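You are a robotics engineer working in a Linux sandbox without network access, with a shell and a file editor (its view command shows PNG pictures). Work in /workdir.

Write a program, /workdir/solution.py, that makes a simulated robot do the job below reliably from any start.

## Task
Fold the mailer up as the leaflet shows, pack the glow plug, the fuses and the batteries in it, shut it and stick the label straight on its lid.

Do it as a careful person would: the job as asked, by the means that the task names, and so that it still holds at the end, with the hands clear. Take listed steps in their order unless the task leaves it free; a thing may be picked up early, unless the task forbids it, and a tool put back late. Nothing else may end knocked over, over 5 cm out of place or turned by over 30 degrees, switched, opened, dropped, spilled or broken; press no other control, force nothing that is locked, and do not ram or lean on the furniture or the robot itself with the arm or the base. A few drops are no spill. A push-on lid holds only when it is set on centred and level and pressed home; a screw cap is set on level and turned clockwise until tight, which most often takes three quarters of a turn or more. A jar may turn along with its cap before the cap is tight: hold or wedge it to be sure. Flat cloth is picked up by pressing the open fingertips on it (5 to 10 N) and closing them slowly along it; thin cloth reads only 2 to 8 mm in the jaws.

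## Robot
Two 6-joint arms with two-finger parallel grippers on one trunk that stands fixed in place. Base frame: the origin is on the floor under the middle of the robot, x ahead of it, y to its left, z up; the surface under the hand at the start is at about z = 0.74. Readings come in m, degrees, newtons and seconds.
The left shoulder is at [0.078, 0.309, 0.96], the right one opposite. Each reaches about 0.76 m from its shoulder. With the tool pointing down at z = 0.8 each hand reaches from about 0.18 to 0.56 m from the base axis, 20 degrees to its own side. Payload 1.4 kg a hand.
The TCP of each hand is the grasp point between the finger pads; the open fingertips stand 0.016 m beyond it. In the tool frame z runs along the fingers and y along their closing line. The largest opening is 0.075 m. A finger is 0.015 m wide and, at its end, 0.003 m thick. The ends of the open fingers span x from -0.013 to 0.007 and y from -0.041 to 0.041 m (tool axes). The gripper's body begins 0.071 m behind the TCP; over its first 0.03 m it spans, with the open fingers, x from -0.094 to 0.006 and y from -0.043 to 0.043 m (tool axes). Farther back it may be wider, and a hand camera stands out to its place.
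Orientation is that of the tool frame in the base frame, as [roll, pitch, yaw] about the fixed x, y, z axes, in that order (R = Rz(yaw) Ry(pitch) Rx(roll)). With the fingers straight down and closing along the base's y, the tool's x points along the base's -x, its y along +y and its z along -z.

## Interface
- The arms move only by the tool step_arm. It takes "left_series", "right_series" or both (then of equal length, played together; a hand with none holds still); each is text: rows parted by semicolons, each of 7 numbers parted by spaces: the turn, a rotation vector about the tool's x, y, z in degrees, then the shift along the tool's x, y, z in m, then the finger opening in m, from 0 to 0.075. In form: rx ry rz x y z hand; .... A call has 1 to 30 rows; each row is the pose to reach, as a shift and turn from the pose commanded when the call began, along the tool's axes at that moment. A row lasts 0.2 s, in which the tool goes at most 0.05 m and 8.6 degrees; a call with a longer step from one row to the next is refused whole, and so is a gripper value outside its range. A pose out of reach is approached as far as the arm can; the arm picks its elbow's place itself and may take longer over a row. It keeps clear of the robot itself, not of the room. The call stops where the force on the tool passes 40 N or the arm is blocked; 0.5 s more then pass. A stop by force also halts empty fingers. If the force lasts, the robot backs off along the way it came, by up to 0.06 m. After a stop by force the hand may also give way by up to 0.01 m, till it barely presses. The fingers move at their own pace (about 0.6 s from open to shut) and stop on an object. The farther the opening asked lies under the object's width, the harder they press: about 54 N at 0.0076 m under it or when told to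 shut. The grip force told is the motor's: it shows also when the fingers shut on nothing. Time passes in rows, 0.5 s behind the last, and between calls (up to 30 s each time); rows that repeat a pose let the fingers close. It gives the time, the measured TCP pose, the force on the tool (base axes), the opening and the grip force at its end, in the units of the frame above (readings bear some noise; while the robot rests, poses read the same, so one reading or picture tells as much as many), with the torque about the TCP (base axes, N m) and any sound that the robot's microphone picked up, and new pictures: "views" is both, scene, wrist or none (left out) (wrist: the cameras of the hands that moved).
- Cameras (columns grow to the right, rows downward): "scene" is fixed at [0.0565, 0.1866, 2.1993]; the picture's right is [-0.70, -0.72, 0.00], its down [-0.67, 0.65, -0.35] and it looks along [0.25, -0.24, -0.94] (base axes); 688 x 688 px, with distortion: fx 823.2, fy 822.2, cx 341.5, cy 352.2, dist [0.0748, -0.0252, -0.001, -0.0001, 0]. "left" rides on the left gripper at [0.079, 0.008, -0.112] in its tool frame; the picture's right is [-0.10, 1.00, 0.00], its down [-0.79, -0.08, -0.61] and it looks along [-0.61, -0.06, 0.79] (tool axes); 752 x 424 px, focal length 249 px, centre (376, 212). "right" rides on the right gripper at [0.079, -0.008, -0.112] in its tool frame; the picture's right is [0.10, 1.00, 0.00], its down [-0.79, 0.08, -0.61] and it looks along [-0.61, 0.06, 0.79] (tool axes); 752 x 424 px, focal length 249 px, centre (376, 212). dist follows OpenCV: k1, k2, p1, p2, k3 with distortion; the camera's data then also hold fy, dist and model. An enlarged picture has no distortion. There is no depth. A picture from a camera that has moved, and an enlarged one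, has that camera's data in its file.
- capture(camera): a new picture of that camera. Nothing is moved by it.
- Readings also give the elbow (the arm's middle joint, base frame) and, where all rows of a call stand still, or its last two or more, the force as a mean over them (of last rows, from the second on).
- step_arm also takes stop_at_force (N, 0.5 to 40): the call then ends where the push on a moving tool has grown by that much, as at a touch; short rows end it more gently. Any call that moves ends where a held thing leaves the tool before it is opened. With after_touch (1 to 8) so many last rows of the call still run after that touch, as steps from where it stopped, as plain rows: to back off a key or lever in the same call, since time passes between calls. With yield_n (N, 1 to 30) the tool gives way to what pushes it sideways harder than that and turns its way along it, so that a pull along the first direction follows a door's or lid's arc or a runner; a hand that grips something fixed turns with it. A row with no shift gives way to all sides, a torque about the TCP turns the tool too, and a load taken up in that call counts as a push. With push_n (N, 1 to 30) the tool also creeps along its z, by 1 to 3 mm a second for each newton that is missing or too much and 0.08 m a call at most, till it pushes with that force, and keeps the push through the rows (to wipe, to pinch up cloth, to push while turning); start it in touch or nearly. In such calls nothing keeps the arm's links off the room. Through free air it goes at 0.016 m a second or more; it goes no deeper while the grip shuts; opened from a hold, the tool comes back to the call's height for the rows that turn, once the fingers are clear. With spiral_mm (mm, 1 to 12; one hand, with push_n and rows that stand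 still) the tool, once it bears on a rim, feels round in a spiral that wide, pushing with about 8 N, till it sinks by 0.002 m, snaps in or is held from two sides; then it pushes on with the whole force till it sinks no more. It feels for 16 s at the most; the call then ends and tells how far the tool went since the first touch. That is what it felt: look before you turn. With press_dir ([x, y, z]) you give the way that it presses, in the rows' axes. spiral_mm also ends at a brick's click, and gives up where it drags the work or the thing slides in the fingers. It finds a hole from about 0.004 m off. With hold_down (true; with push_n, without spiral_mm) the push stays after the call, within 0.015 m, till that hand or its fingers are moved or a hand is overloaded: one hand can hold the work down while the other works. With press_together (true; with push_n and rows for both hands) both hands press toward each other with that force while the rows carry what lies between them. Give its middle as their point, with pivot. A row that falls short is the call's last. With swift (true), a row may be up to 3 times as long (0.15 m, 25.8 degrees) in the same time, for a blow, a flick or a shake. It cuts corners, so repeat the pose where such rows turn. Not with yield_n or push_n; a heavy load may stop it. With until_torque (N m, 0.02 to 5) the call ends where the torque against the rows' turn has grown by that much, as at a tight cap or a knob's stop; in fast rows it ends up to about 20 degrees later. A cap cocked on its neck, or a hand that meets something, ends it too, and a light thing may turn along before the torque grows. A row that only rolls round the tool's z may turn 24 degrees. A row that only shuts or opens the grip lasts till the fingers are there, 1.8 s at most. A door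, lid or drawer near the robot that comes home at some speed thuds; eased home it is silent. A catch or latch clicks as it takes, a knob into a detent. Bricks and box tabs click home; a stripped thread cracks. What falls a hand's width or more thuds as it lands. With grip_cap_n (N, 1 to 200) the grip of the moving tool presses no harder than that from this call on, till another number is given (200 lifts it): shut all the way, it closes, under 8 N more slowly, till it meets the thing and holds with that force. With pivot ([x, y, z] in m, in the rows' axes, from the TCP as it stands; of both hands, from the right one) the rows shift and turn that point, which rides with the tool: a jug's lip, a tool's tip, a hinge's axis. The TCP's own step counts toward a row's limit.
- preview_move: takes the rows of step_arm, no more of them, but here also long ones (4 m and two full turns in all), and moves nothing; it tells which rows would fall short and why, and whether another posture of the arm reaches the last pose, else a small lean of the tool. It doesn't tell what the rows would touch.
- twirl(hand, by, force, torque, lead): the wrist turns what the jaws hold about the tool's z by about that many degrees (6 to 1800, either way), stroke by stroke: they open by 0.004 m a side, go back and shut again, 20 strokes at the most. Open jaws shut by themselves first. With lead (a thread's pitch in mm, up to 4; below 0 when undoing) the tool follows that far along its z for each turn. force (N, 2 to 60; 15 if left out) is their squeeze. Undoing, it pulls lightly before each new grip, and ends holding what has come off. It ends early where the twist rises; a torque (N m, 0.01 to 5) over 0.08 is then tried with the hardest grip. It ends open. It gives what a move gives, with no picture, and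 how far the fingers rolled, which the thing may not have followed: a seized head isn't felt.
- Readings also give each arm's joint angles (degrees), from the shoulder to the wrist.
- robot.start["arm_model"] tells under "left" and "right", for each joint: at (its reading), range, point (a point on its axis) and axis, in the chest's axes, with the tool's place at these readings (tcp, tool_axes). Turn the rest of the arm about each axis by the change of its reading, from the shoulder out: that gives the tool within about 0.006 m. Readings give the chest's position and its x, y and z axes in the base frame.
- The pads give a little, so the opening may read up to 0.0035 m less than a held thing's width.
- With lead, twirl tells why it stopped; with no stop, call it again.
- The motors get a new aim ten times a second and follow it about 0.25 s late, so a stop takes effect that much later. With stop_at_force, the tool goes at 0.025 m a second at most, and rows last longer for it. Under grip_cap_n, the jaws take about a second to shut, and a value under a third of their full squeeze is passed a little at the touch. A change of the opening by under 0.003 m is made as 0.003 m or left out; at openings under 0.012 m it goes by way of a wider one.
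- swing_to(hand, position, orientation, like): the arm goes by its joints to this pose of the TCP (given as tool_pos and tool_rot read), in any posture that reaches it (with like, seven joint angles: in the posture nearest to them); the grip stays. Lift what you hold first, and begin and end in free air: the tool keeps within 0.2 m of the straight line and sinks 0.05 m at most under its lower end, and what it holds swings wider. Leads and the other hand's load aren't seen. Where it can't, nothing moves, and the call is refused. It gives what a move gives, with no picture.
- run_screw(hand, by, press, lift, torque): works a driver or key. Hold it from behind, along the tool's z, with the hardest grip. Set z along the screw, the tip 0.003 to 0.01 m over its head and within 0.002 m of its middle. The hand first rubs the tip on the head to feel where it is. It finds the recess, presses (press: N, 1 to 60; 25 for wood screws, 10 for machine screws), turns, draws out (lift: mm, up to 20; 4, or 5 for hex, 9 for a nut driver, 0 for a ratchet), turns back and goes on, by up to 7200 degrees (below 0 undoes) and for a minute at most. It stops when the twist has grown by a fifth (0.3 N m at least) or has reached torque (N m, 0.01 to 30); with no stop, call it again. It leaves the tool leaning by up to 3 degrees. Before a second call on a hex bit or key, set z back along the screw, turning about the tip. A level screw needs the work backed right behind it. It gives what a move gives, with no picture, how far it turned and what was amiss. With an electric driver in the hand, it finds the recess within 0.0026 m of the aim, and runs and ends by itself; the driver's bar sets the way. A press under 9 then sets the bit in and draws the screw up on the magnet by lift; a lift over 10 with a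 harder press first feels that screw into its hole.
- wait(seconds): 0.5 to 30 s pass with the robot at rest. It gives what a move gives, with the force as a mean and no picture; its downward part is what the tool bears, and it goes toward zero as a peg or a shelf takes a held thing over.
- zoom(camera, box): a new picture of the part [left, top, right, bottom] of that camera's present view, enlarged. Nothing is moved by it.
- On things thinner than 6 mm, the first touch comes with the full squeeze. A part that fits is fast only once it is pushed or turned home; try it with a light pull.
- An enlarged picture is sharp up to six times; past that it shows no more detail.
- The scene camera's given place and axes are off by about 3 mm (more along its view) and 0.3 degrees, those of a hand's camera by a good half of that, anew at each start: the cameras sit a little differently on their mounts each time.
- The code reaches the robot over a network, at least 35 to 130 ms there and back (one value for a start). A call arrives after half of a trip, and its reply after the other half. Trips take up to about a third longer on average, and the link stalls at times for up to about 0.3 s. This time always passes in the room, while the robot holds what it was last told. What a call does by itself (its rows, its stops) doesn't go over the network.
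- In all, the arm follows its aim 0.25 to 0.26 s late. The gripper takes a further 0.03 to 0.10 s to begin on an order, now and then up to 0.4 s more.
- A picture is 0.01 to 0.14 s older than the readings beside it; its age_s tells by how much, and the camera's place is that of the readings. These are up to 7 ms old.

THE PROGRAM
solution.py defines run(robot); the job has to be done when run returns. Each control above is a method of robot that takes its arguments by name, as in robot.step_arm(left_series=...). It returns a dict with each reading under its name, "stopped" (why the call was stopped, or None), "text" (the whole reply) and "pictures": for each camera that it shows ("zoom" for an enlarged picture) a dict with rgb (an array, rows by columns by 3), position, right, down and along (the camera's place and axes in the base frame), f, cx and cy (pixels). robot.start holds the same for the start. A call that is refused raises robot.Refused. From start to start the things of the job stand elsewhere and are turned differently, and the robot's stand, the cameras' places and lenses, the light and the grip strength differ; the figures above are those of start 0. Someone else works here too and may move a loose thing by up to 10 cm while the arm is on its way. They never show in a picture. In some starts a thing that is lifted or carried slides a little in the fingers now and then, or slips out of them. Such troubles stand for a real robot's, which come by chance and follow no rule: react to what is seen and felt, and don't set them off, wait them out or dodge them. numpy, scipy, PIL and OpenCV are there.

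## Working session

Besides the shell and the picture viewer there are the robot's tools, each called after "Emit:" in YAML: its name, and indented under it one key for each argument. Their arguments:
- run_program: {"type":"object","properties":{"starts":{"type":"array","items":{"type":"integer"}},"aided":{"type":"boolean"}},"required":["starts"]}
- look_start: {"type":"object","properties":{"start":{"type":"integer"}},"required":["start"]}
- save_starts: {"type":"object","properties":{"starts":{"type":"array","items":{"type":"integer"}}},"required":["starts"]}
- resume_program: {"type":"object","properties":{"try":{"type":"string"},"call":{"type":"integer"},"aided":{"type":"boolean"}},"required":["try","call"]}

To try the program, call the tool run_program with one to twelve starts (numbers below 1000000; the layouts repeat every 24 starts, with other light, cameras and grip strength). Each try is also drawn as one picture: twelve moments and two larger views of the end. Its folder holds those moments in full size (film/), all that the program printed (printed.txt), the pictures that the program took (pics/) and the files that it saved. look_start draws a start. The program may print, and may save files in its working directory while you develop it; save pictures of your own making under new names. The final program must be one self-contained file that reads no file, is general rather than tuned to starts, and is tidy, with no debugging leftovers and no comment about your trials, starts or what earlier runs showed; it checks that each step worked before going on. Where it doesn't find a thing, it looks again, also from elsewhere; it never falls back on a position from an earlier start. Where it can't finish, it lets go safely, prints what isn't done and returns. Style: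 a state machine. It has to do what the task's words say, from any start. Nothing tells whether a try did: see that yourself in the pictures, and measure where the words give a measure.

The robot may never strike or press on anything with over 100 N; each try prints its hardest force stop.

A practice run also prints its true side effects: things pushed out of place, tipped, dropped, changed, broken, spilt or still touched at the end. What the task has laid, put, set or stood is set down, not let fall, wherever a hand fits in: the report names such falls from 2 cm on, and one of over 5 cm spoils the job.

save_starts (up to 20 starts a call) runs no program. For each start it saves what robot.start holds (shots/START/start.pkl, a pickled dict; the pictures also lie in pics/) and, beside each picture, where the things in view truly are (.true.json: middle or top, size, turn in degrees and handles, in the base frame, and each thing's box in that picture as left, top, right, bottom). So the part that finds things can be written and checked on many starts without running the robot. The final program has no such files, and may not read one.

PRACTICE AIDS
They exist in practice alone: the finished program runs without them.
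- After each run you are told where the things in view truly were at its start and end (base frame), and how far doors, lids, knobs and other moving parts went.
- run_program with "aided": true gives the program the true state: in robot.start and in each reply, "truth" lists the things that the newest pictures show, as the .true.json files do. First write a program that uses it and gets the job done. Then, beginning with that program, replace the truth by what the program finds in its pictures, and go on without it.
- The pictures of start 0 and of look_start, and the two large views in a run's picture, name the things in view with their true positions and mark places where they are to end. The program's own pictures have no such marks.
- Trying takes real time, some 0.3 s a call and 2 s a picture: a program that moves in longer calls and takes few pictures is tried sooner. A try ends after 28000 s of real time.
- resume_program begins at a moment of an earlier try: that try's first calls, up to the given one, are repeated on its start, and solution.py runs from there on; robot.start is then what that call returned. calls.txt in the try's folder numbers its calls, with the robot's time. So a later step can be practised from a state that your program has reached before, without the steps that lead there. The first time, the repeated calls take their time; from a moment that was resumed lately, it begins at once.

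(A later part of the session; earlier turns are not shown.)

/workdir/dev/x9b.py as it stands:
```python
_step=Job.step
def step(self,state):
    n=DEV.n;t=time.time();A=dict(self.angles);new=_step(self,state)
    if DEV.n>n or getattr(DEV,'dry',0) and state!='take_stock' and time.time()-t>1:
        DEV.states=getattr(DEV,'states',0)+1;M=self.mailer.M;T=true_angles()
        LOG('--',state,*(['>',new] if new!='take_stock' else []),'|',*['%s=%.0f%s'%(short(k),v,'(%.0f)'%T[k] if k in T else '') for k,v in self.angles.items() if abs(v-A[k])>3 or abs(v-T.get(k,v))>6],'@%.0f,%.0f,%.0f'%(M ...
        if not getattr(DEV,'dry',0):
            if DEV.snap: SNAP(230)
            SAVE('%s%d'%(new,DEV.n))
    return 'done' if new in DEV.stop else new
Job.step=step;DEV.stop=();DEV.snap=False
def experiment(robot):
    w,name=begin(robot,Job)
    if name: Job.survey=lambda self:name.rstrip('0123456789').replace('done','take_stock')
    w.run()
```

View /workdir/dev/a.png

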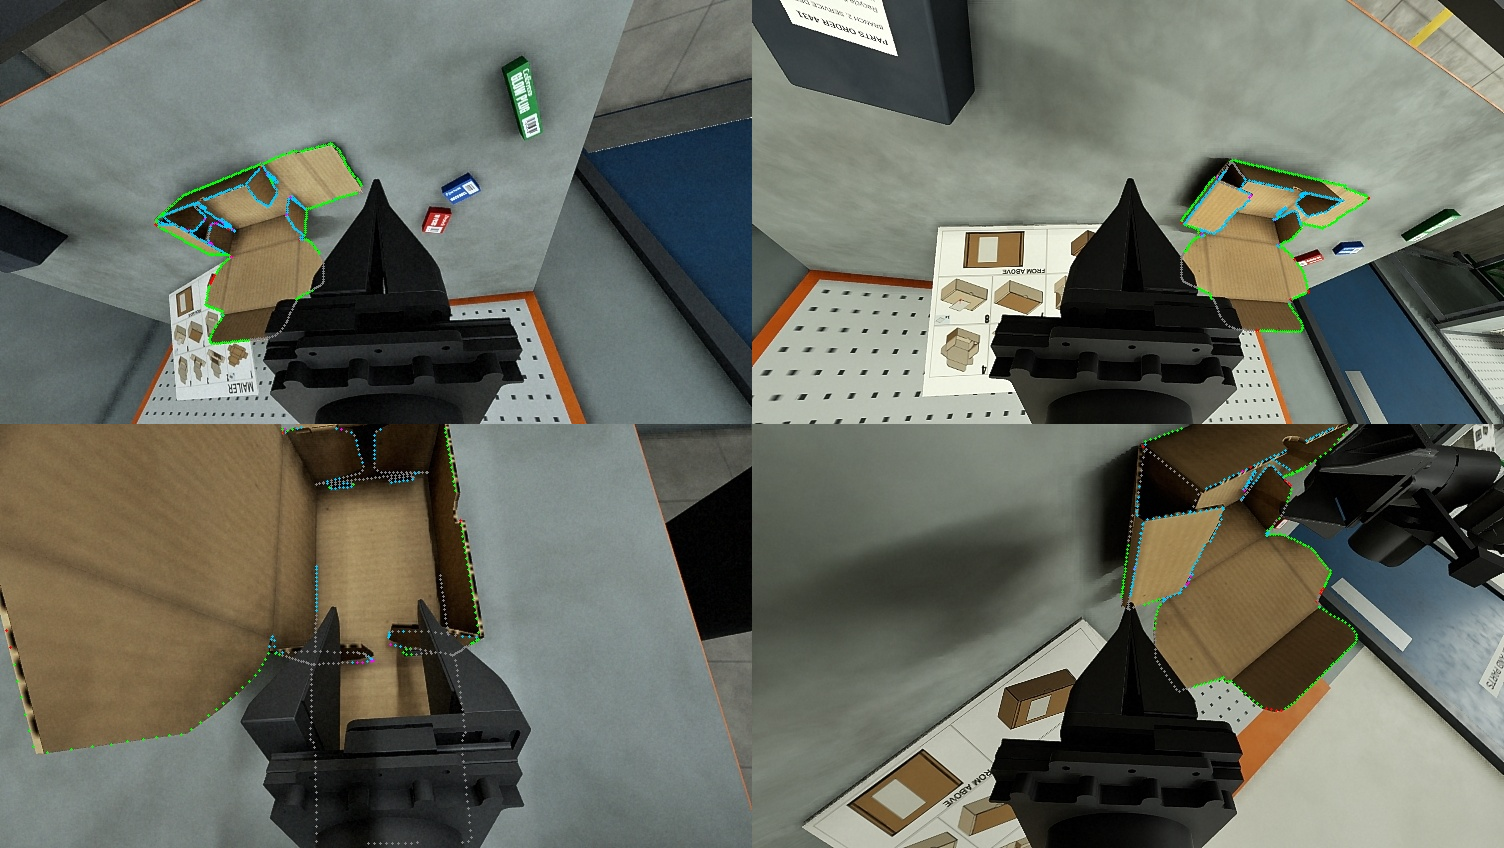

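```bash
cd /workdir && grep -n "carry_on" -n src/*.py && sed -n '/^class Rig/,$p' src/10_arm.py
```

```text
src/10_arm.py:233:                self.carry_on(arms)
src/10_arm.py:243:    def carry_on(self, moving):
class Rig:
    """The robot: plays paths and takes pictures."""

    def __init__(self, robot):
        self.robot = robot
        self.arms = {name: Arm(name, robot.start) for name in HANDS}
        self.clicks = 0     # those heard and not yet accounted for
        self.resting = True

    def take(self, reply):
        for arm in self.arms.values():
            if arm.name + '_tool_pos' in reply:
                arm.read(reply)
        self.clicks += str(reply.get('heard')).count('click')
        return reply

    def play(self, *paths, **options):
        """Plays the paths together."""
        n = max(len(p.rows) for p in paths)
        arms = [p.dwell(n - len(p.rows)).arm for p in paths]
        self.send(arms, [[(p.arm.order(*p.rows[i][:2]), p.rows[i][2]) for p in paths] for i in range(n)], **options)

    def send(self, arms, rows, loaded=False, **options):
        """Sends rows of poses and openings. Raises Trouble if the robot stops on the way or, when loaded, loses its load."""
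        self.resting = False
        while rows:
            rows = self.short_steps(arms, rows)
            series = {arm.name + '_series': '; '.join(self.row_text(arm, *row[k]) for row in rows[:30])
                      for k, arm in enumerate(arms)}
            reply = self.take(self.robot.step_arm(**series, **options))
            ends = [self.reached(arm, reply) for arm in arms]
            stopped, played = reply['stopped'], min(len(rows), *[row for row, _ in ends])
            for arm, (T, opening), (_, short) in zip(arms, rows[played - 1], ends):
                arm.command = blend(T, arm.reading, short / max(short, gap(T, arm.reading)[0], 1))
                arm.opening, arm.slack = opening, arm.slack + short
            if stopped and 'left the tool' in stopped and not loaded:
                played = min(int(re.search(r'\d+', stopped).group()), len(rows) - 1)
                self.carry_on(arms)
            elif stopped:
                for arm in self.arms.values():
                    arm.resign()
                    arm.slack = 1.0
                raise Trouble(stopped)
            rows = rows[played:]
            if rows and played < 30 and max(arm.slack for arm in arms) > 25:
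                raise Trouble('a hand cannot follow its way')

    def carry_on(self, moving):
        """Even a harmless stop leaves both arms at the poses that they read. One that was at rest takes up its own again."""
        resting = [(arm, arm.command) for arm in self.arms.values() if arm not in moving]
        for arm in self.arms.values():
            arm.command, arm.slack = arm.reading, arm.slack + 1
        for arm, T in resting:
            self.send([arm], [[(T, arm.opening)]] * 2)

    @staticmethod
    def reached(arm, reply):
        """The row at which a call has ended if an arm fell short there, and by how much it did."""
        for key, note in reply.items():
            if 'out of reach' in key and not any(name in key for name in HANDS if name != arm.name):
                short = re.search(r'short by ([\d.]+) m', note)
                return int(re.search(r'\d+', note).group()), 1 + 1000 * float(short.group(1)) if short else 10
        return 30, 0

    @staticmethod
    def short_steps(arms, rows):
        """The same rows, with more between those that lie too far apart."""
        steps, last = [], [arm.command for arm in arms]
        for row in rows:
            parts = max(int(max(d / 44, a / 8)) + 1 for d, a in map(gap, last, [T for T, _ in row]))
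            for t in np.arange(1, parts + 1) / parts:
                steps.append([(blend(A, B, t), opening) for A, (B, opening) in zip(last, row)])
            last = [T for T, _ in row]
        return steps

    @staticmethod
    def row_text(arm, T, opening):
        D = TIP @ inv(arm.command) @ T @ inv(TIP)
        return ' '.join('%.5f' % v for v in np.r_[turn_of(D[:3, :3]), D[:3, 3] / 1000, opening / 1000])

    def swing_to(self, arm, q):
        """Moves an arm to joint angles by the robot's own means, after which its command is known."""
        tool = arm.forward(q) @ inv(TIP)
        self.take(self.robot.swing_to(
            hand=arm.name, position=((tool[:3, 3] + UP * TABLE_Z) / 1000).tolist(),
            orientation=Rotation.from_matrix(tool[:3, :3]).as_euler('xyz', degrees=True).tolist(), like=np.insert(q, 2, 0).tolist()))
        self.resting = False
        self.rest()
        arm.resign()
        arm.command = tool @ TIP

    def settle(self, arm, T, within=1.5, tries=3):
        """Brings a free hand that is near a pose onto it."""
        for _ in range(tries):
            self.rest()
            if gap(arm.true_pose(), T)[0] <= within:
                break
            goal = arm.solve(T, arm.aim)[0]
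            lag = arm.aim - (arm.angles + arm.offset)
            arm.trim = np.clip(arm.trim + 0.8 * lag, -1.5, 1.5)
            path = Path(arm)
            path.add(goal, NO_FORCE)
            self.play(path)

    def wait(self, seconds):
        self.take(self.robot.wait(seconds=seconds))

    def rest(self):
        """Waits until the arms have come to rest."""
        for _ in range(4):
            if not self.resting:
                before = np.array([arm.angles for arm in self.arms.values()])
                self.wait(0.5)
                self.resting = abs(before - [arm.angles for arm in self.arms.values()]).max() < 1.2

    def picture(self, camera):
        self.rest()
        return Picture(self.take(self.robot.capture(camera=camera))['pictures'][camera], camera, self.arms.get(camera))
```

```bash
cd /workdir && cat dev/dryall.sh; cat dev/drysum.sh; wc -l src/*.py; ls; ls /tmp/solution_* 
```

```text
#!/bin/bash
cd /workdir; export OMP_NUM_THREADS=1 OPENBLAS_NUM_THREADS=1
cp solution.py /tmp/sol_dry.py; L=${@:-$(seq 0 23)}
echo $L | tr ' ' '\n' | xargs -P2 -n1 python3 dev/dry.py
#!/bin/bash
for n in ${@:-$(seq 0 23)}; do f=/tmp/dry/start$n/log.txt
echo "L$n t=$(tail -1 $f | cut -c1-6) drags=$(grep -c ' drag ' $f) moves=$(grep -c ' move \[' $f) hands=$(grep '!hands' $f | awk '{print $3}' | sort -n | head -3 | tr '\n' ,) shelf=$(grep '!shelf' $f | awk '{print $3}' | sort -n | head -2| tr '\n' ,) $(grep -e TROUBLE -e TRACE -e Stopped $f | cut -c1-200 | sort -k2 -u | head -3)"
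done
   129 src/00_geom.py
   314 src/10_arm.py
    98 src/20_model.py
   321 src/30_vision.py
   145 src/35_things.py
   393 src/38_moves.py
   624 src/40_skills.py
   309 src/45_goods.py
   163 src/50_plan.py
   372 src/60_job.py
  2868 total
dev
fit
obs
old
pics
runs
shots
solution.py
src
start0
/tmp/solution_130.py
/tmp/solution_141.py
```

```bash
cd /workdir && python3 dev/mk.py x9b.py && (time bash dev/dryall.sh 0 5) 2>&1 | tail -5; bash dev/drysum.sh 0 5; cat dev/tr.sh dev/lk.sh
```

```text
real	1m26.036s
user	2m40.661s
sys	0m0.514s
L0 t=781.6  drags=4 moves=10 hands=23, shelf= 
L5 t=731.0  drags=6 moves=8 hands=24, shelf= 
#!/bin/bash
# troubles only: dev/tr.sh RUN
for d in runs/$(printf %03d $1)_start*; do echo "== ${d##*start}"; grep -E "TROUBLE|PRINT Stopped|TRACE" $d/log.txt | cut -c1-150 | awk '{k=$3 $4 $5 $6 $7; c[k]++; if (c[k]<=2) print "  ",$0}'; done
#!/bin/bash
grep -h " rolled \|squeezed\|rocked\|regripped\|slid\|heard\|seat_tabs\|-- roll_sides\|TROUBLE\|worked" "$@" | sed -E 's/(fr|ba|R[BF]|L[BF]|[RL]wi|fl|li)=-?[0-9]+(\([0-9-]*\))? ?//g; s/@.*//; s/Rou=90 Rto=(79|8[0-9]) Rin=(9[0-9]|100) //; s/\[ +/[/g; s/  +/ /g' | cut -c1-140
```

Emit:
run_program:
  starts: [1032,1033,1034,1035,1036,1037,1038,1039,1040,1041,1042,1043]

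```text
start 1032: the program ran to its end; ended at 1494 s after 960 calls; force stops 1, the hardest at 40 N; side effects: none; picture: runs/143_start1032/film.png
truly, at the start (base frame, m): mailer middle [0.489, -0.136, 0.741], turned -125.0 degrees; glow plug middle [0.439, 0.194, 0.749], turned -45.0 degrees; mailer inside top [0.493, -0.139, 0.743], turned -125.0 degrees; fuses middle [0.422, 0.079, 0.748], turned 117.0 degrees; batteries middle [0.548, 0.236, 0.748], turned -57.0 degrees; label middle [0.449, -0.469, 0.815], turned -60.0 degrees; label feeder middle [0.484, -0.448, 0.777], turned -60.0 degrees; mailer left front ear middle [0.486, 0.006, 0.741], turned to -0.0 degrees (shut 90.0, open 0.0); mailer right inner wall middle [0.382, -0.289, 0.741], turned to 0.0 degrees (shut 90.0, open 0.0); mailer front wall middle [0.42, -0.087, 0.741], turned to 0.0 degrees (shut 90.0, open 0.0); mailer right wall top middle [0.401, -0.263, 0.741], turned to 0.0 degrees (shut 90.0, open 0.0); mailer left outer wall middle [0.56, -0.036, 0.741], turned to -0.0 degrees (shut 90.0, open 0.0); mailer left wall top middle [0.578, -0.009, 0.741], turned to 0.0 degrees (shut 90.0, open 0.0); mailer right outer wall middle [0.419, -0.237, 0.741], turned to -0.0 degrees (shut 90.0, open 0.0); mailer left inner wall middle [0.596, 0.017, 0.741], turned to 0.0 degrees (shut 90.0, open 0.0); mailer right front ear middle [0.355, -0.182, 0.741], turned to -0.0 degrees (shut 90.0, open 0.0)
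truly, at the end (base frame, m): mailer middle [0.444, -0.165, 0.741], turned -93.0 degrees; label middle [0.445, -0.166, 0.799], turned -94.0 degrees; label feeder middle [0.484, -0.448, 0.777], turned -60.0 degrees; mailer right wall top middle [0.439, -0.255, 0.8], turned to 80.5 degrees (shut 90.0, open 0.0); mailer right outer wall middle [0.439, -0.258, 0.771], turned to 89.6 degrees (shut 90.0, open 0.0); mailer right inner wall middle [0.439, -0.251, 0.772], turned to 98.7 degrees (shut 90.0, open 0.0); mailer right lid wing middle [0.441, -0.243, 0.776], turned to 98.8 degrees (shut 90.0, open 0.0); mailer left wall top middle [0.45, -0.074, 0.8], turned to 86.0 degrees (shut 90.0, open 0.0); mailer left outer wall middle [0.45, -0.071, 0.771], turned to 89.5 degrees (shut 90.0, open 0.0); mailer left inner wall middle [0.449, -0.078, 0.771], turned to 93.2 degrees (shut 90.0, open 0.0); mailer front wall middle [0.388, -0.161, 0.77], turned to 89.4 degrees (shut 90.0, open 0.0); mailer tuck flap middle [0.391, -0.161, 0.769], turned to 88.0 degrees (shut 90.0, open 0.0); mailer lid middle [0.445, -0.165, 0.797], turned to 91.5 degrees (shut 90.0, open 0.0); mailer back wall middle [0.5, -0.168, 0.771], turned to 90.9 degrees (shut 90.0, open 0.0)
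truly, parts that move: mailer left front ear turns from 90 (shut) to 0 (open) degrees: -0 at the start, -5.4 to 172 on the way, 89.5 at the end; mailer right inner wall turns from 90 (shut) to 0 (open) degrees: 0 at the start, -0.8 to 107.3 on the way, 98.7 at the end; mailer front wall turns from 90 (shut) to 0 (open) degrees: 0 at the start, 0 to 137.4 on the way, 89.4 at the end; mailer right wall top turns from 90 (shut) to 0 (open) degrees: 0 at the start, 0 to 99 on the way, 80.5 at the end; mailer left outer wall turns from 90 (shut) to 0 (open) degrees: -0 at the start, -0 to 90.5 on the way, 89.5 at the end; mailer left wall top turns from 90 (shut) to 0 (open) degrees: 0 at the start, -0.1 to 99.2 on the way, 86 at the end; mailer right outer wall turns from 90 (shut) to 0 (open) degrees: -0 at the start, -0 to 91.2 on the way, 89.6 at the end; mailer left inner wall turns from 90 (shut) to 0 (open) degrees: 0 at the start, -0.6 to 101 on the way, 93.2 at the end

start 1033: the program ran to its end; ended at 1406 s after 916 calls; force stops 1, the hardest at 40 N; side effects: none; picture: runs/143_start1033/film.png
truly, at the start (base frame, m): mailer middle [0.558, 0.131, 0.741], turned 53.0 degrees; glow plug middle [0.566, 0.414, 0.749], turned 141.0 degrees; mailer inside top [0.554, 0.133, 0.743], turned 53.0 degrees; fuses middle [0.433, 0.421, 0.748], turned 69.0 degrees; batteries middle [0.298, 0.352, 0.748], turned 57.0 degrees; label middle [0.406, -0.225, 0.815], turned -120.0 degrees; mailer left inner wall middle [0.446, -0.018, 0.741], turned to 0.0 degrees (shut 90.0, open 0.0); mailer left back ear middle [0.421, 0.089, 0.741], turned to 0.0 degrees (shut 90.0, open 0.0); mailer left wall top middle [0.465, 0.007, 0.741], turned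 to 0.0 degrees (shut 90.0, open 0.0); mailer left lid wing middle [0.359, 0.15, 0.741], turned to 0.0 degrees (shut 90.0, open 0.0); mailer left outer wall middle [0.484, 0.033, 0.741], turned to -0.0 degrees (shut 90.0, open 0.0); label feeder middle [0.441, -0.245, 0.777], turned -120.0 degrees; mailer left front ear middle [0.556, -0.011, 0.741], turned to -0.0 degrees (shut 90.0, open 0.0); mailer lid middle [0.422, 0.233, 0.741], turned to -0.0 degrees (shut 90.0, open 0.0); mailer back wall middle [0.489, 0.182, 0.741], turned to -0.0 degrees (shut 90.0, open 0.0); mailer tuck flap middle [0.358, 0.281, 0.741], turned to -0.0 degrees (shut 90.0, open 0.0)
truly, at the end (base frame, m): mailer middle [0.426, -0.015, 0.741], turned -89.0 degrees; label middle [0.423, -0.015, 0.799], turned -87.0 degrees; label feeder middle [0.441, -0.245, 0.777], turned -120.0 degrees; mailer right wall top middle [0.427, -0.105, 0.8], turned to 82.8 degrees (shut 90.0, open 0.0); mailer left wall top middle [0.424, 0.075, 0.8], turned to 85.8 degrees (shut 90.0, open 0.0); mailer right outer wall middle [0.427, -0.109, 0.771], turned to 89.6 degrees (shut 90.0, open 0.0); mailer left outer wall middle [0.424, 0.078, 0.771], turned to 89.5 degrees (shut 90.0, open 0.0); mailer right inner wall middle [0.427, -0.102, 0.772], turned to 96.4 degrees (shut 90.0, open 0.0); mailer left inner wall middle [0.425, 0.071, 0.772], turned to 93.5 degrees (shut 90.0, open 0.0); mailer front wall middle [0.369, -0.016, 0.77], turned to 89.4 degrees (shut 90.0, open 0.0); mailer tuck flap middle [0.372, -0.016, 0.769], turned to 88.0 degrees (shut 90.0, open 0.0); mailer lid middle [0.426, -0.015, 0.797], turned to 91.5 degrees (shut 90.0, open 0.0); mailer back wall middle [0.482, -0.014, 0.771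], turned to 90.9 degrees (shut 90.0, open 0.0)
truly, parts that move: mailer left inner wall turns from 90 (shut) to 0 (open) degrees: 0 at the start, -1.5 to 108.1 on the way, 93.5 at the end; mailer left back ear turns from 90 (shut) to 0 (open) degrees: 0 at the start, 0 to 149 on the way, 89.5 at the end; mailer left wall top turns from 90 (shut) to 0 (open) degrees: 0 at the start, -0.1 to 99.7 on the way, 85.8 at the end; mailer left lid wing turns from 90 (shut) to 0 (open) degrees: 0 at the start, 0 to 172 on the way, 100.3 at the end; mailer left outer wall turns from 90 (shut) to 0 (open) degrees: -0 at the start, -0 to 90.5 on the way, 89.5 at the end; mailer left front ear turns from 90 (shut) to 0 (open) degrees: -0 at the start, -11.7 to 155.5 on the way, 89.5 at the end; mailer lid turns from 90 (shut) to 0 (open) degrees: -0 at the start, -11.4 to 91.5 on the way, 91.5 at the end; mailer back wall turns from 90 (shut) to 0 (open) degrees: -0 at the start, -0 to 132.4 on the way, 90.9 at the end

start 1034: the program ran to its end; ended at 1488 s after 973 calls; force stops 0; side effects: none; picture: runs/143_start1034/film.png
truly, at the start (base frame, m): mailer middle [0.394, -0.058, 0.741], turned 161.0 degrees; glow plug middle [0.403, 0.253, 0.749], turned 15.0 degrees; mailer inside top [0.393, -0.062, 0.743], turned 161.0 degrees; fuses middle [0.613, 0.18, 0.748], turned -26.0 degrees; batteries middle [0.492, 0.097, 0.748], turned 112.0 degrees; label middle [0.308, -0.466, 0.815], turned -89.0 degrees; mailer right front ear middle [0.314, 0.059, 0.741], turned to -0.0 degrees (shut 90.0, open 0.0); mailer right outer wall middle [0.278, -0.018, 0.741], turned to -0.0 degrees (shut 90.0, open 0.0); mailer right wall top middle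 [0.248, -0.007, 0.741], turned to 0.0 degrees (shut 90.0, open 0.0); mailer right inner wall middle [0.218, 0.004, 0.741], turned to 0.0 degrees (shut 90.0, open 0.0); mailer front wall middle [0.422, 0.022, 0.741], turned to 0.0 degrees (shut 90.0, open 0.0); mailer right back ear middle [0.258, -0.1, 0.741], turned to 0.0 degrees (shut 90.0, open 0.0); mailer right lid wing middle [0.24, -0.185, 0.741], turned to 0.0 degrees (shut 90.0, open 0.0); mailer back wall middle [0.366, -0.139, 0.741], turned to -0.0 degrees (shut 90.0, open 0.0); mailer lid middle [0.338, -0.218, 0.741], turned to -0.0 degrees (shut 90.0, open 0.0); mailer left front ear middle [0.53, -0.017, 0.741], turned to -0.0 degrees (shut 90.0, open 0.0)
truly, at the end (base frame, m): label middle [0.419, 0.007, 0.799], turned -86.0 degrees; label feeder middle [0.349, -0.465, 0.777], turned -89.0 degrees; mailer left wall top middle [0.415, 0.095, 0.799], turned to 93.4 degrees (shut 90.0, open 0.0); mailer right wall top middle [0.427, -0.085, 0.8], turned to 79.9 degrees (shut 90.0, open 0.0); mailer left outer wall middle [0.414, 0.098, 0.771], turned to 89.5 degrees (shut 90.0, open 0.0); mailer left inner wall middle [0.415, 0.091, 0.771], turned to 85.9 degrees (shut 90.0, open 0.0); mailer left lid wing middle [0.416, 0.083, 0.776], turned to 99.1 degrees (shut 90.0, open 0.0); mailer right outer wall middle [0.427, -0.089, 0.771], turned to 89.6 degrees (shut 90.0, open 0.0); mailer right inner wall middle [0.427, -0.082, 0.772], turned to 99.2 degrees (shut 90.0, open 0.0); mailer front wall middle [0.364, 0.001, 0.77], turned to 89.4 degrees (shut 90.0, open 0.0); mailer lid middle [0.421, 0.005, 0.797], turned to 91.5 degrees (shut 90.0, open 0.0); leaflet middle [0.733, -0.26, 0.873],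 turned -70.0 degrees
truly, parts that move: mailer right front ear turns from 90 (shut) to 0 (open) degrees: -0 at the start, -1 to 147.6 on the way, 89.5 at the end; mailer right outer wall turns from 90 (shut) to 0 (open) degrees: -0 at the start, -0 to 90.4 on the way, 89.6 at the end; mailer right wall top turns from 90 (shut) to 0 (open) degrees: 0 at the start, -0.1 to 99.5 on the way, 79.9 at the end; mailer right inner wall turns from 90 (shut) to 0 (open) degrees: 0 at the start, 0 to 109.8 on the way, 99.2 at the end; mailer front wall turns from 90 (shut) to 0 (open) degrees: 0 at the start, 0 to 134.7 on the way, 89.4 at the end; mailer right back ear turns from 90 (shut) to 0 (open) degrees: 0 at the start, 0 to 139.2 on the way, 89.5 at the end; mailer right lid wing turns from 90 (shut) to 0 (open) degrees: 0 at the start, 0 to 172 on the way, 99.1 at the end; mailer back wall turns from 90 (shut) to 0 (open) degrees: -0 at the start, -0 to 134.1 on the way, 90.9 at the end

start 1035: the program ran to its end; ended at 1264 s after 835 calls; force stops 0; side effects: none; picture: runs/143_start1035/film.png
truly, at the start (base frame, m): mailer middle [0.463, 0.122, 0.741], turned -92.0 degrees; glow plug middle [0.383, 0.494, 0.749], turned -162.0 degrees; mailer inside top [0.467, 0.122, 0.743], turned -92.0 degrees; fuses middle [0.605, 0.341, 0.748], turned -20.0 degrees; batteries middle [0.557, 0.425, 0.748], turned 69.0 degrees; label middle [0.534, -0.277, 0.815], turned -101.0 degrees; mailer left front ear middle [0.382, 0.24, 0.741], turned to -0.0 degrees (shut 90.0, open 0.0); mailer right front ear middle [0.375, 0.01, 0.741], turned to -0.0 degrees (shut 90.0, open 0.0); mailer left inner wall middle [0.468, 0.309, 0.741],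 turned to 0.0 degrees (shut 90.0, open 0.0); mailer left wall top middle [0.467, 0.277, 0.741], turned to 0.0 degrees (shut 90.0, open 0.0); mailer left outer wall middle [0.466, 0.245, 0.741], turned to -0.0 degrees (shut 90.0, open 0.0); mailer front wall middle [0.377, 0.125, 0.741], turned to 0.0 degrees (shut 90.0, open 0.0); mailer right outer wall middle [0.459, 0.0, 0.741], turned to -0.0 degrees (shut 90.0, open 0.0); mailer right wall top middle [0.458, -0.032, 0.741], turned to 0.0 degrees (shut 90.0, open 0.0); mailer right inner wall middle [0.457, -0.064, 0.741], turned to 0.0 degrees (shut 90.0, open 0.0); mailer left back ear middle [0.55, 0.235, 0.741], turned to 0.0 degrees (shut 90.0, open 0.0)
truly, at the end (base frame, m): mailer middle [0.414, -0.016, 0.741], turned -89.0 degrees; label middle [0.416, -0.015, 0.799], turned -88.0 degrees; mailer right wall top middle [0.415, -0.107, 0.8], turned to 84.6 degrees (shut 90.0, open 0.0); mailer left wall top middle [0.414, 0.074, 0.799], turned to 90.7 degrees (shut 90.0, open 0.0); mailer right outer wall middle [0.415, -0.11, 0.771], turned to 89.5 degrees (shut 90.0, open 0.0); mailer left outer wall middle [0.413, 0.077, 0.771], turned to 89.5 degrees (shut 90.0, open 0.0); mailer right inner wall middle [0.415, -0.103, 0.772], turned to 94.7 degrees (shut 90.0, open 0.0); mailer left inner wall middle [0.414, 0.07, 0.771], turned to 88.5 degrees (shut 90.0, open 0.0); mailer left lid wing middle [0.414, 0.062, 0.776], turned to 99.9 degrees (shut 90.0, open 0.0); label feeder middle [0.574, -0.285, 0.777], turned -101.0 degrees; mailer front wall middle [0.358, -0.017, 0.77], turned to 89.4 degrees (shut 90.0, open 0.0); mailer tuck flap middle [0.361, -0.017, 0.769], turned to 88.0 degrees (shut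 90.0, open 0.0); mailer lid middle [0.415, -0.016, 0.797], turned to 91.5 degrees (shut 90.0, open 0.0); mailer back wall middle [0.47, -0.016, 0.771], turned to 90.9 degrees (shut 90.0, open 0.0)
truly, parts that move: mailer left front ear turns from 90 (shut) to 0 (open) degrees: -0 at the start, -10 to 168.4 on the way, 89.5 at the end; mailer right front ear turns from 90 (shut) to 0 (open) degrees: -0 at the start, -10 to 152.3 on the way, 89.5 at the end; mailer left inner wall turns from 90 (shut) to 0 (open) degrees: 0 at the start, -1.5 to 107.4 on the way, 88.5 at the end; mailer left wall top turns from 90 (shut) to 0 (open) degrees: 0 at the start, 0 to 99.5 on the way, 90.7 at the end; mailer left outer wall turns from 90 (shut) to 0 (open) degrees: -0 at the start, -0 to 90.5 on the way, 89.5 at the end; mailer front wall turns from 90 (shut) to 0 (open) degrees: 0 at the start, 0 to 139.6 on the way, 89.4 at the end; mailer right outer wall turns from 90 (shut) to 0 (open) degrees: -0 at the start, -0 to 90.5 on the way, 89.5 at the end; mailer right wall top turns from 90 (shut) to 0 (open) degrees: 0 at the start, 0 to 99.3 on the way, 84.6 at the end

start 1036: the program ran to its end; ended at 1251 s after 791 calls; force stops 0; side effects: none; picture: runs/143_start1036/film.png
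truly, at the start (base frame, m): mailer middle [0.427, 0.033, 0.741], turned -82.0 degrees; glow plug middle [0.591, 0.281, 0.749], turned -61.0 degrees; mailer inside top [0.431, 0.033, 0.743], turned -82.0 degrees; fuses middle [0.608, 0.382, 0.748], turned -158.0 degrees; batteries middle [0.464, 0.356, 0.748], turned -18.0 degrees; label middle [0.554, -0.31, 0.815], turned -119.0 degrees; label feeder middle [0.59, -0.33, 0.777], turned -119.0 degrees; mailer right inner wall middle [0.452, -0.152, 0.741], turned to 0.0 degrees (shut 90.0, open 0.0); mailer right front ear middle [0.359, -0.092, 0.741], turned to -0.0 degrees (shut 90.0, open 0.0); mailer right wall top middle [0.448, -0.121, 0.741], turned to 0.0 degrees (shut 90.0, open 0.0); mailer right outer wall middle [0.444, -0.089, 0.741], turned to -0.0 degrees (shut 90.0, open 0.0); mailer left inner wall middle [0.401, 0.218, 0.741], turned to 0.0 degrees (shut 90.0, open 0.0)
truly, at the end (base frame, m): label middle [0.411, -0.013, 0.799], turned -89.0 degrees; mailer left wall top middle [0.408, 0.08, 0.799], turned to 93.3 degrees (shut 90.0, open 0.0); mailer right wall top middle [0.41, -0.1, 0.8], turned to 81.6 degrees (shut 90.0, open 0.0); mailer left outer wall middle [0.408, 0.084, 0.771], turned to 89.5 degrees (shut 90.0, open 0.0); mailer left inner wall middle [0.408, 0.077, 0.771], turned to 86.0 degrees (shut 90.0, open 0.0); mailer right outer wall middle [0.41, -0.103, 0.771], turned to 89.6 degrees (shut 90.0, open 0.0); mailer right inner wall middle [0.41, -0.096, 0.772], turned to 97.6 degrees (shut 90.0, open 0.0); label feeder middle [0.59, -0.33, 0.777], turned -119.0 degrees; mailer lid middle [0.409, -0.01, 0.797], turned to 91.5 degrees (shut 90.0, open 0.0); mailer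 front wall middle [0.352, -0.01, 0.77], turned to 89.5 degrees (shut 90.0, open 0.0); mailer tuck flap middle [0.355, -0.01, 0.769], turned to 88.0 degrees (shut 90.0, open 0.0); mailer back wall middle [0.465, -0.009, 0.771], turned to 90.9 degrees (shut 90.0, open 0.0)
truly, parts that move: mailer right inner wall turns from 90 (shut) to 0 (open) degrees: 0 at the start, -1.3 to 109.4 on the way, 97.6 at the end; mailer right front ear turns from 90 (shut) to 0 (open) degrees: -0 at the start, -3 to 163.2 on the way, 89.5 at the end; mailer right wall top turns from 90 (shut) to 0 (open) degrees: 0 at the start, 0 to 99 on the way, 81.6 at the end; mailer right outer wall turns from 90 (shut) to 0 (open) degrees: -0 at the start, -0 to 90.5 on the way, 89.6 at the end; mailer left inner wall turns from 90 (shut) to 0 (open) degrees: 0 at the start, -0.8 to 105 on the way, 86 at the end; mailer right back ear turns from 90 (shut) to 0 (open) degrees: 0 at the start, 0 to 132 on the way, 89.5 at the end; mailer front wall turns from 90 (shut) to 0 (open) degrees: -0 at the start, -0 to 136.1 on the way, 89.5 at the end; mailer right lid wing turns from 90 (shut) to 0 (open) degrees: 0 at the start, 0 to 170.3 on the way, 97.5 at the end

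start 1037: the program ran to its end; ended at 1249 s after 842 calls; force stops 0; side effects: none; picture: runs/143_start1037/film.png
truly, at the start (base frame, m): mailer middle [0.384, -0.03, 0.741], turned -87.0 degrees; glow plug middle [0.316, 0.297, 0.749], turned -17.0 degrees; mailer inside top [0.388, -0.03, 0.743], turned -87.0 degrees; fuses middle [0.569, 0.198, 0.748], turned -48.0 degrees; batteries middle [0.426, 0.321, 0.748], turned -30.0 degrees; label middle [0.497, -0.377, 0.815], turned -55.0 degrees; mailer front wall middle [0.298, -0.035, 0.741], turned to 0.0 degrees (shut 90.0, open 0.0); mailer right front ear middle [0.306, -0.149, 0.741], turned to -0.0 degrees (shut 90.0, open 0.0); mailer right outer wall middle [0.391, -0.152, 0.741], turned to -0.0 degrees (shut 90.0, open 0.0); mailer right wall top middle [0.392, -0.185, 0.741], turned to 0.0 degrees (shut 90.0, open 0.0); mailer right inner wall middle [0.394, -0.216, 0.741], turned to 0.0 degrees (shut 90.0, open 0.0); mailer back wall middle [0.469, -0.025, 0.741], turned to -0.0 degrees (shut 90.0, open 0.0); mailer right back ear middle [0.474, -0.14, 0.741], turned to 0.0 degrees (shut 90.0, open 0.0); mailer left front ear middle [0.293, 0.08, 0.741], turned to -0.0 degrees (shut 90.0, open 0.0); mailer left outer wall middle [0.377, 0.092, 0.741], turned to -0.0 degrees (shut 90.0, open 0.0); mailer left wall top middle [0.375, 0.125, 0.741], turned to 0.0 degrees (shut 90.0, open 0.0)
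truly, at the end (base frame, m): mailer middle [0.423, -0.046, 0.741], turned -89.0 degrees; label middle [0.421, -0.048, 0.799], turned -87.0 degrees; mailer right wall top middle [0.425, -0.136, 0.8], turned to 80.7 degrees (shut 90.0, open 0.0); mailer left wall top middle [0.421, 0.044, 0.8], turned to 86.3 degrees (shut 90.0, open 0.0); label feeder middle [0.531, -0.354, 0.777], turned -55.0 degrees; mailer right outer wall middle [0.425, -0.14, 0.771], turned to 89.6 degrees (shut 90.0, open 0.0); mailer left outer wall middle [0.421, 0.047, 0.771], turned to 89.5 degrees (shut 90.0, open 0.0); mailer right inner wall middle [0.425, -0.132, 0.772], turned to 98.5 degrees (shut 90.0, open 0.0); mailer left inner wall middle [0.422, 0.04, 0.771], turned to 93.0 degrees (shut 90.0, open 0.0); mailer left lid wing middle [0.422, 0.033, 0.776], turned to 99.1 degrees (shut 90.0, open 0.0); mailer front wall middle [0.366, -0.047, 0.77], turned to 89.4 degrees (shut 90.0, open 0.0); mailer tuck flap middle [0.369, -0.047, 0.769], turned to 88.0 degrees (shut 90.0, open 0.0); mailer lid middle [0.424, -0.046, 0.797], turned to 91.5 degrees (shut 90.0, open 0.0); mailer back wall middle [0.479, -0.045, 0.771], turned to 90.9 degrees (shut 90.0, open 0.0)
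truly, parts that move: mailer front wall turns from 90 (shut) to 0 (open) degrees: 0 at the start, 0 to 136.6 on the way, 89.4 at the end; mailer right front ear turns from 90 (shut) to 0 (open) degrees: -0 at the start, -3.9 to 166.6 on the way, 89.5 at the end; mailer right outer wall turns from 90 (shut) to 0 (open) degrees: -0 at the start, -0 to 90.8 on the way, 89.6 at the end; mailer right wall top turns from 90 (shut) to 0 (open) degrees: 0 at the start, 0 to 99.1 on the way, 80.7 at the end; mailer right inner wall turns from 90 (shut) to 0 (open) degrees: 0 at the start, -0.8 to 110.5 on the way, 98.5 at the end; mailer back wall turns from 90 (shut) to 0 (open) degrees: -0 at the start, -0 to 133 on the way, 90.9 at the end; mailer right back ear turns from 90 (shut) to 0 (open) degrees: 0 at the start, 0 to 138.3 on the way, 89.5 at the end; mailer left front ear turns from 90 (shut) to 0 (open) degrees: -0 at the start, -3.9 to 160.9 on the way, 89.5 at the end

start 1038: the program ran to its end; ended at 1453 s after 875 calls; force stops 0; side effects: none; picture: runs/143_start1038/film.png
truly, at the start (base frame, m): mailer middle [0.42, 0.133, 0.741], turned -82.0 degrees; glow plug middle [0.54, 0.469, 0.749], turned 23.0 degrees; mailer inside top [0.424, 0.134, 0.743], turned -82.0 degrees; fuses middle [0.516, 0.375, 0.748], turned -113.0 degrees; batteries middle [0.414, 0.4, 0.748], turned -17.0 degrees; label middle [0.397, -0.261, 0.815], turned -102.0 degrees; mailer right front ear middle [0.352, 0.008, 0.741], turned to -0.0 degrees (shut 90.0, open 0.0); mailer front wall middle [0.336, 0.122, 0.741], turned to 0.0 degrees (shut 90.0, open 0.0); mailer right outer wall middle [0.437, 0.012, 0.741], turned to -0.0 degrees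 (shut 90.0, open 0.0); mailer right wall top middle [0.441, -0.02, 0.741], turned to 0.0 degrees (shut 90.0, open 0.0); mailer right inner wall middle [0.446, -0.052, 0.741], turned to 0.0 degrees (shut 90.0, open 0.0); mailer right back ear middle [0.519, 0.031, 0.741], turned to 0.0 degrees (shut 90.0, open 0.0); mailer left front ear middle [0.321, 0.235, 0.741], turned to -0.0 degrees (shut 90.0, open 0.0); mailer back wall middle [0.505, 0.145, 0.741], turned to -0.0 degrees (shut 90.0, open 0.0); label feeder middle [0.438, -0.27, 0.777], turned -102.0 degrees; mailer left outer wall middle [0.403, 0.255, 0.741], turned to -0.0 degrees (shut 90.0, open 0.0)
truly, at the end (base frame, m): label middle [0.425, -0.009, 0.799], turned -89.0 degrees; label feeder middle [0.437, -0.269, 0.777], turned -102.0 degrees; mailer right wall top middle [0.423, -0.1, 0.8], turned to 81.8 degrees (shut 90.0, open 0.0); mailer left wall top middle [0.422, 0.08, 0.799], turned to 92.8 degrees (shut 90.0, open 0.0); mailer right outer wall middle [0.423, -0.104, 0.771], turned to 89.6 degrees (shut 90.0, open 0.0); mailer left outer wall middle [0.422, 0.084, 0.771], turned to 89.5 degrees (shut 90.0, open 0.0); mailer right inner wall middle [0.423, -0.096, 0.772], turned to 97.4 degrees (shut 90.0, open 0.0); mailer left inner wall middle [0.422, 0.076, 0.771], turned to 86.5 degrees (shut 90.0, open 0.0); mailer front wall middle [0.366, -0.01, 0.77], turned to 89.4 degrees (shut 90.0, open 0.0); mailer tuck flap middle [0.369, -0.01, 0.769], turned to 88.0 degrees (shut 90.0, open 0.0); mailer lid middle [0.423, -0.01, 0.797], turned to 91.5 degrees (shut 90.0, open 0.0); mailer back wall middle [0.479, -0.01, 0.771], turned to 90.9 degrees (shut 90.0, open 0.0)
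truly, parts that move: mailer right front ear turns from 90 (shut) to 0 (open) degrees: -0 at the start, -8.1 to 142.6 on the way, 89.5 at the end; mailer front wall turns from 90 (shut) to 0 (open) degrees: 0 at the start, 0 to 138.7 on the way, 89.4 at the end; mailer right outer wall turns from 90 (shut) to 0 (open) degrees: -0 at the start, -0 to 91 on the way, 89.6 at the end; mailer right wall top turns from 90 (shut) to 0 (open) degrees: 0 at the start, 0 to 99.1 on the way, 81.8 at the end; mailer right inner wall turns from 90 (shut) to 0 (open) degrees: 0 at the start, -1.3 to 105 on the way, 97.4 at the end; mailer right back ear turns from 90 (shut) to 0 (open) degrees: 0 at the start, 0 to 138.7 on the way, 89.5 at the end; mailer left front ear turns from 90 (shut) to 0 (open) degrees: -0 at the start, -8.1 to 161.2 on the way, 89.5 at the end; mailer back wall turns from 90 (shut) to 0 (open) degrees: -0 at the start, -0 to 133.5 on the way, 90.9 at the end

start 1039: the program ran to its end; ended at 1479 s after 1000 calls; force stops 0; side effects: none; picture: runs/143_start1039/film.png
truly, at the start (base frame, m): mailer middle [0.54, 0.047, 0.741], turned 91.0 degrees; glow plug middle [0.742, 0.394, 0.749], turned 34.0 degrees; mailer inside top [0.536, 0.047, 0.743], turned 91.0 degrees; fuses middle [0.532, 0.533, 0.748], turned -133.0 degrees; batteries middle [0.464, 0.328, 0.748], turned -53.0 degrees; label middle [0.489, -0.276, 0.815], turned -121.0 degrees; mailer tuck flap middle [0.291, 0.043, 0.741], turned to -0.0 degrees (shut 90.0, open 0.0); mailer left lid wing middle [0.372, -0.059, 0.741], turned to 0.0 degrees (shut 90.0, open 0.0); mailer lid middle [0.371, 0.045, 0.741], turned to -0.0 degrees (shut 90.0, open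 0.0); mailer left back ear middle [0.458, -0.069, 0.741], turned to 0.0 degrees (shut 90.0, open 0.0); mailer back wall middle [0.455, 0.046, 0.741], turned to -0.0 degrees (shut 90.0, open 0.0); mailer right lid wing middle [0.368, 0.148, 0.741], turned to 0.0 degrees (shut 90.0, open 0.0); mailer right back ear middle [0.454, 0.161, 0.741], turned to 0.0 degrees (shut 90.0, open 0.0); mailer left outer wall middle [0.542, -0.075, 0.741], turned to -0.0 degrees (shut 90.0, open 0.0); mailer left wall top middle [0.543, -0.107, 0.741], turned to 0.0 degrees (shut 90.0, open 0.0); mailer left inner wall middle [0.543, -0.139, 0.741], turned to 0.0 degrees (shut 90.0, open 0.0)
truly, at the end (base frame, m): mailer middle [0.426, -0.007, 0.741], turned -90.0 degrees; label middle [0.426, 0.0, 0.799], turned -88.0 degrees; label feeder middle [0.524, -0.297, 0.777], turned -121.0 degrees; mailer left wall top middle [0.426, 0.083, 0.8], turned to 85.6 degrees (shut 90.0, open 0.0); mailer right wall top middle [0.427, -0.097, 0.8], turned to 80.6 degrees (shut 90.0, open 0.0); mailer left outer wall middle [0.426, 0.086, 0.771], turned to 89.5 degrees (shut 90.0, open 0.0); mailer right outer wall middle [0.427, -0.101, 0.771], turned to 89.6 degrees (shut 90.0, open 0.0); mailer left inner wall middle [0.426, 0.079, 0.772], turned to 93.7 degrees (shut 90.0, open 0.0); mailer right inner wall middle [0.427, -0.094, 0.772], turned to 98.6 degrees (shut 90.0, open 0.0); mailer front wall middle [0.37, -0.008, 0.77], turned to 89.4 degrees (shut 90.0, open 0.0); mailer tuck flap middle [0.373, -0.008, 0.769], turned to 88.0 degrees (shut 90.0, open 0.0); mailer lid middle [0.427, -0.007, 0.797], turned to 91.5 degrees (shut 90.0, open 0.0); mailer back wall middle [0.482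, -0.007, 0.771], turned to 90.9 degrees (shut 90.0, open 0.0)
truly, parts that move: mailer tuck flap turns from 90 (shut) to 0 (open) degrees: -0 at the start, -0 to 115.8 on the way, 88 at the end; mailer left lid wing turns from 90 (shut) to 0 (open) degrees: 0 at the start, 0 to 172 on the way, 99.9 at the end; mailer lid turns from 90 (shut) to 0 (open) degrees: -0 at the start, -10.3 to 91.5 on the way, 91.5 at the end; mailer left back ear turns from 90 (shut) to 0 (open) degrees: 0 at the start, 0 to 140.5 on the way, 89.5 at the end; mailer back wall turns from 90 (shut) to 0 (open) degrees: -0 at the start, -0.2 to 134.2 on the way, 90.9 at the end; mailer right lid wing turns from 90 (shut) to 0 (open) degrees: 0 at the start, 0 to 172 on the way, 98.6 at the end; mailer right back ear turns from 90 (shut) to 0 (open) degrees: 0 at the start, -0.1 to 144.6 on the way, 89.5 at the end; mailer left outer wall turns from 90 (shut) to 0 (open) degrees: -0 at the start, -0.4 to 90.5 on the way, 89.5 at the end

start 1040: the program ran to its end; ended at 1277 s after 859 calls; force stops 0; side effects: none; picture: runs/143_start1040/film.png
truly, at the start (base frame, m): mailer middle [0.489, 0.07, 0.741], turned -57.0 degrees; glow plug middle [0.306, 0.317, 0.749], turned 172.0 degrees; mailer inside top [0.493, 0.072, 0.743], turned -57.0 degrees; fuses middle [0.286, 0.387, 0.748], turned 160.0 degrees; batteries middle [0.538, 0.416, 0.748], turned 125.0 degrees; label middle [0.512, -0.274, 0.815], turned -52.0 degrees; mailer left inner wall middle [0.387, 0.226, 0.741], turned to 0.0 degrees (shut 90.0, open 0.0); mailer left wall top middle [0.405, 0.199, 0.741], turned to 0.0 degrees (shut 90.0, open 0.0); mailer front wall middle [0.418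, 0.023, 0.741], turned to 0.0 degrees (shut 90.0, open 0.0); mailer left outer wall middle [0.422, 0.172, 0.741], turned to -0.0 degrees (shut 90.0, open 0.0); mailer left front ear middle [0.356, 0.12, 0.741], turned to -0.0 degrees (shut 90.0, open 0.0); mailer right front ear middle [0.482, -0.072, 0.741], turned to -0.0 degrees (shut 90.0, open 0.0); mailer left back ear middle [0.497, 0.212, 0.741], turned to 0.0 degrees (shut 90.0, open 0.0); mailer left lid wing middle [0.576, 0.249, 0.741], turned to 0.0 degrees (shut 90.0, open 0.0); mailer right outer wall middle [0.556, -0.033, 0.741], turned to -0.0 degrees (shut 90.0, open 0.0); mailer right wall top middle [0.574, -0.06, 0.741], turned to 0.0 degrees (shut 90.0, open 0.0)
truly, at the end (base frame, m): label middle [0.432, -0.098, 0.799], turned -90.0 degrees; mailer right wall top middle [0.428, -0.184, 0.8], turned to 82.9 degrees (shut 90.0, open 0.0); mailer left wall top middle [0.433, -0.004, 0.799], turned to 93.0 degrees (shut 90.0, open 0.0); mailer right outer wall middle [0.428, -0.188, 0.771], turned to 89.6 degrees (shut 90.0, open 0.0); mailer left outer wall middle [0.433, -0.001, 0.771], turned to 89.5 degrees (shut 90.0, open 0.0); mailer right inner wall middle [0.428, -0.181, 0.772], turned to 96.3 degrees (shut 90.0, open 0.0); mailer left inner wall middle [0.433, -0.008, 0.771], turned to 86.3 degrees (shut 90.0, open 0.0); mailer right lid wing middle [0.429, -0.173, 0.776], turned to 98.5 degrees (shut 90.0, open 0.0); mailer left lid wing middle [0.433, -0.016, 0.776], turned to 99.0 degrees (shut 90.0, open 0.0); label feeder middle [0.544, -0.248, 0.777], turned -52.0 degrees; mailer front wall middle [0.374, -0.093, 0.77], turned to 89.4 degrees (shut 90.0, open 0.0); mailer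 tuck flap middle [0.377, -0.093, 0.769], turned to 88.0 degrees (shut 90.0, open 0.0); mailer lid middle [0.431, -0.094, 0.797], turned to 91.5 degrees (shut 90.0, open 0.0); mailer back wall middle [0.487, -0.096, 0.771], turned to 90.9 degrees (shut 90.0, open 0.0)
truly, parts that move: mailer left inner wall turns from 90 (shut) to 0 (open) degrees: 0 at the start, -1 to 107.4 on the way, 86.3 at the end; mailer left wall top turns from 90 (shut) to 0 (open) degrees: 0 at the start, 0 to 99.3 on the way, 93 at the end; mailer front wall turns from 90 (shut) to 0 (open) degrees: 0 at the start, 0 to 135.7 on the way, 89.4 at the end; mailer left outer wall turns from 90 (shut) to 0 (open) degrees: -0 at the start, -0 to 90.5 on the way, 89.5 at the end; mailer left front ear turns from 90 (shut) to 0 (open) degrees: -0 at the start, -2.5 to 165.8 on the way, 89.5 at the end; mailer right front ear turns from 90 (shut) to 0 (open) degrees: -0 at the start, -2.5 to 153.7 on the way, 89.5 at the end; mailer left back ear turns from 90 (shut) to 0 (open) degrees: 0 at the start, 0 to 143.1 on the way, 89.5 at the end; mailer left lid wing turns from 90 (shut) to 0 (open) degrees: 0 at the start, 0 to 172 on the way, 99 at the end

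start 1041: the program ran to its end; ended at 1489 s after 986 calls; force stops 0; side effects: none; picture: runs/143_start1041/film.png
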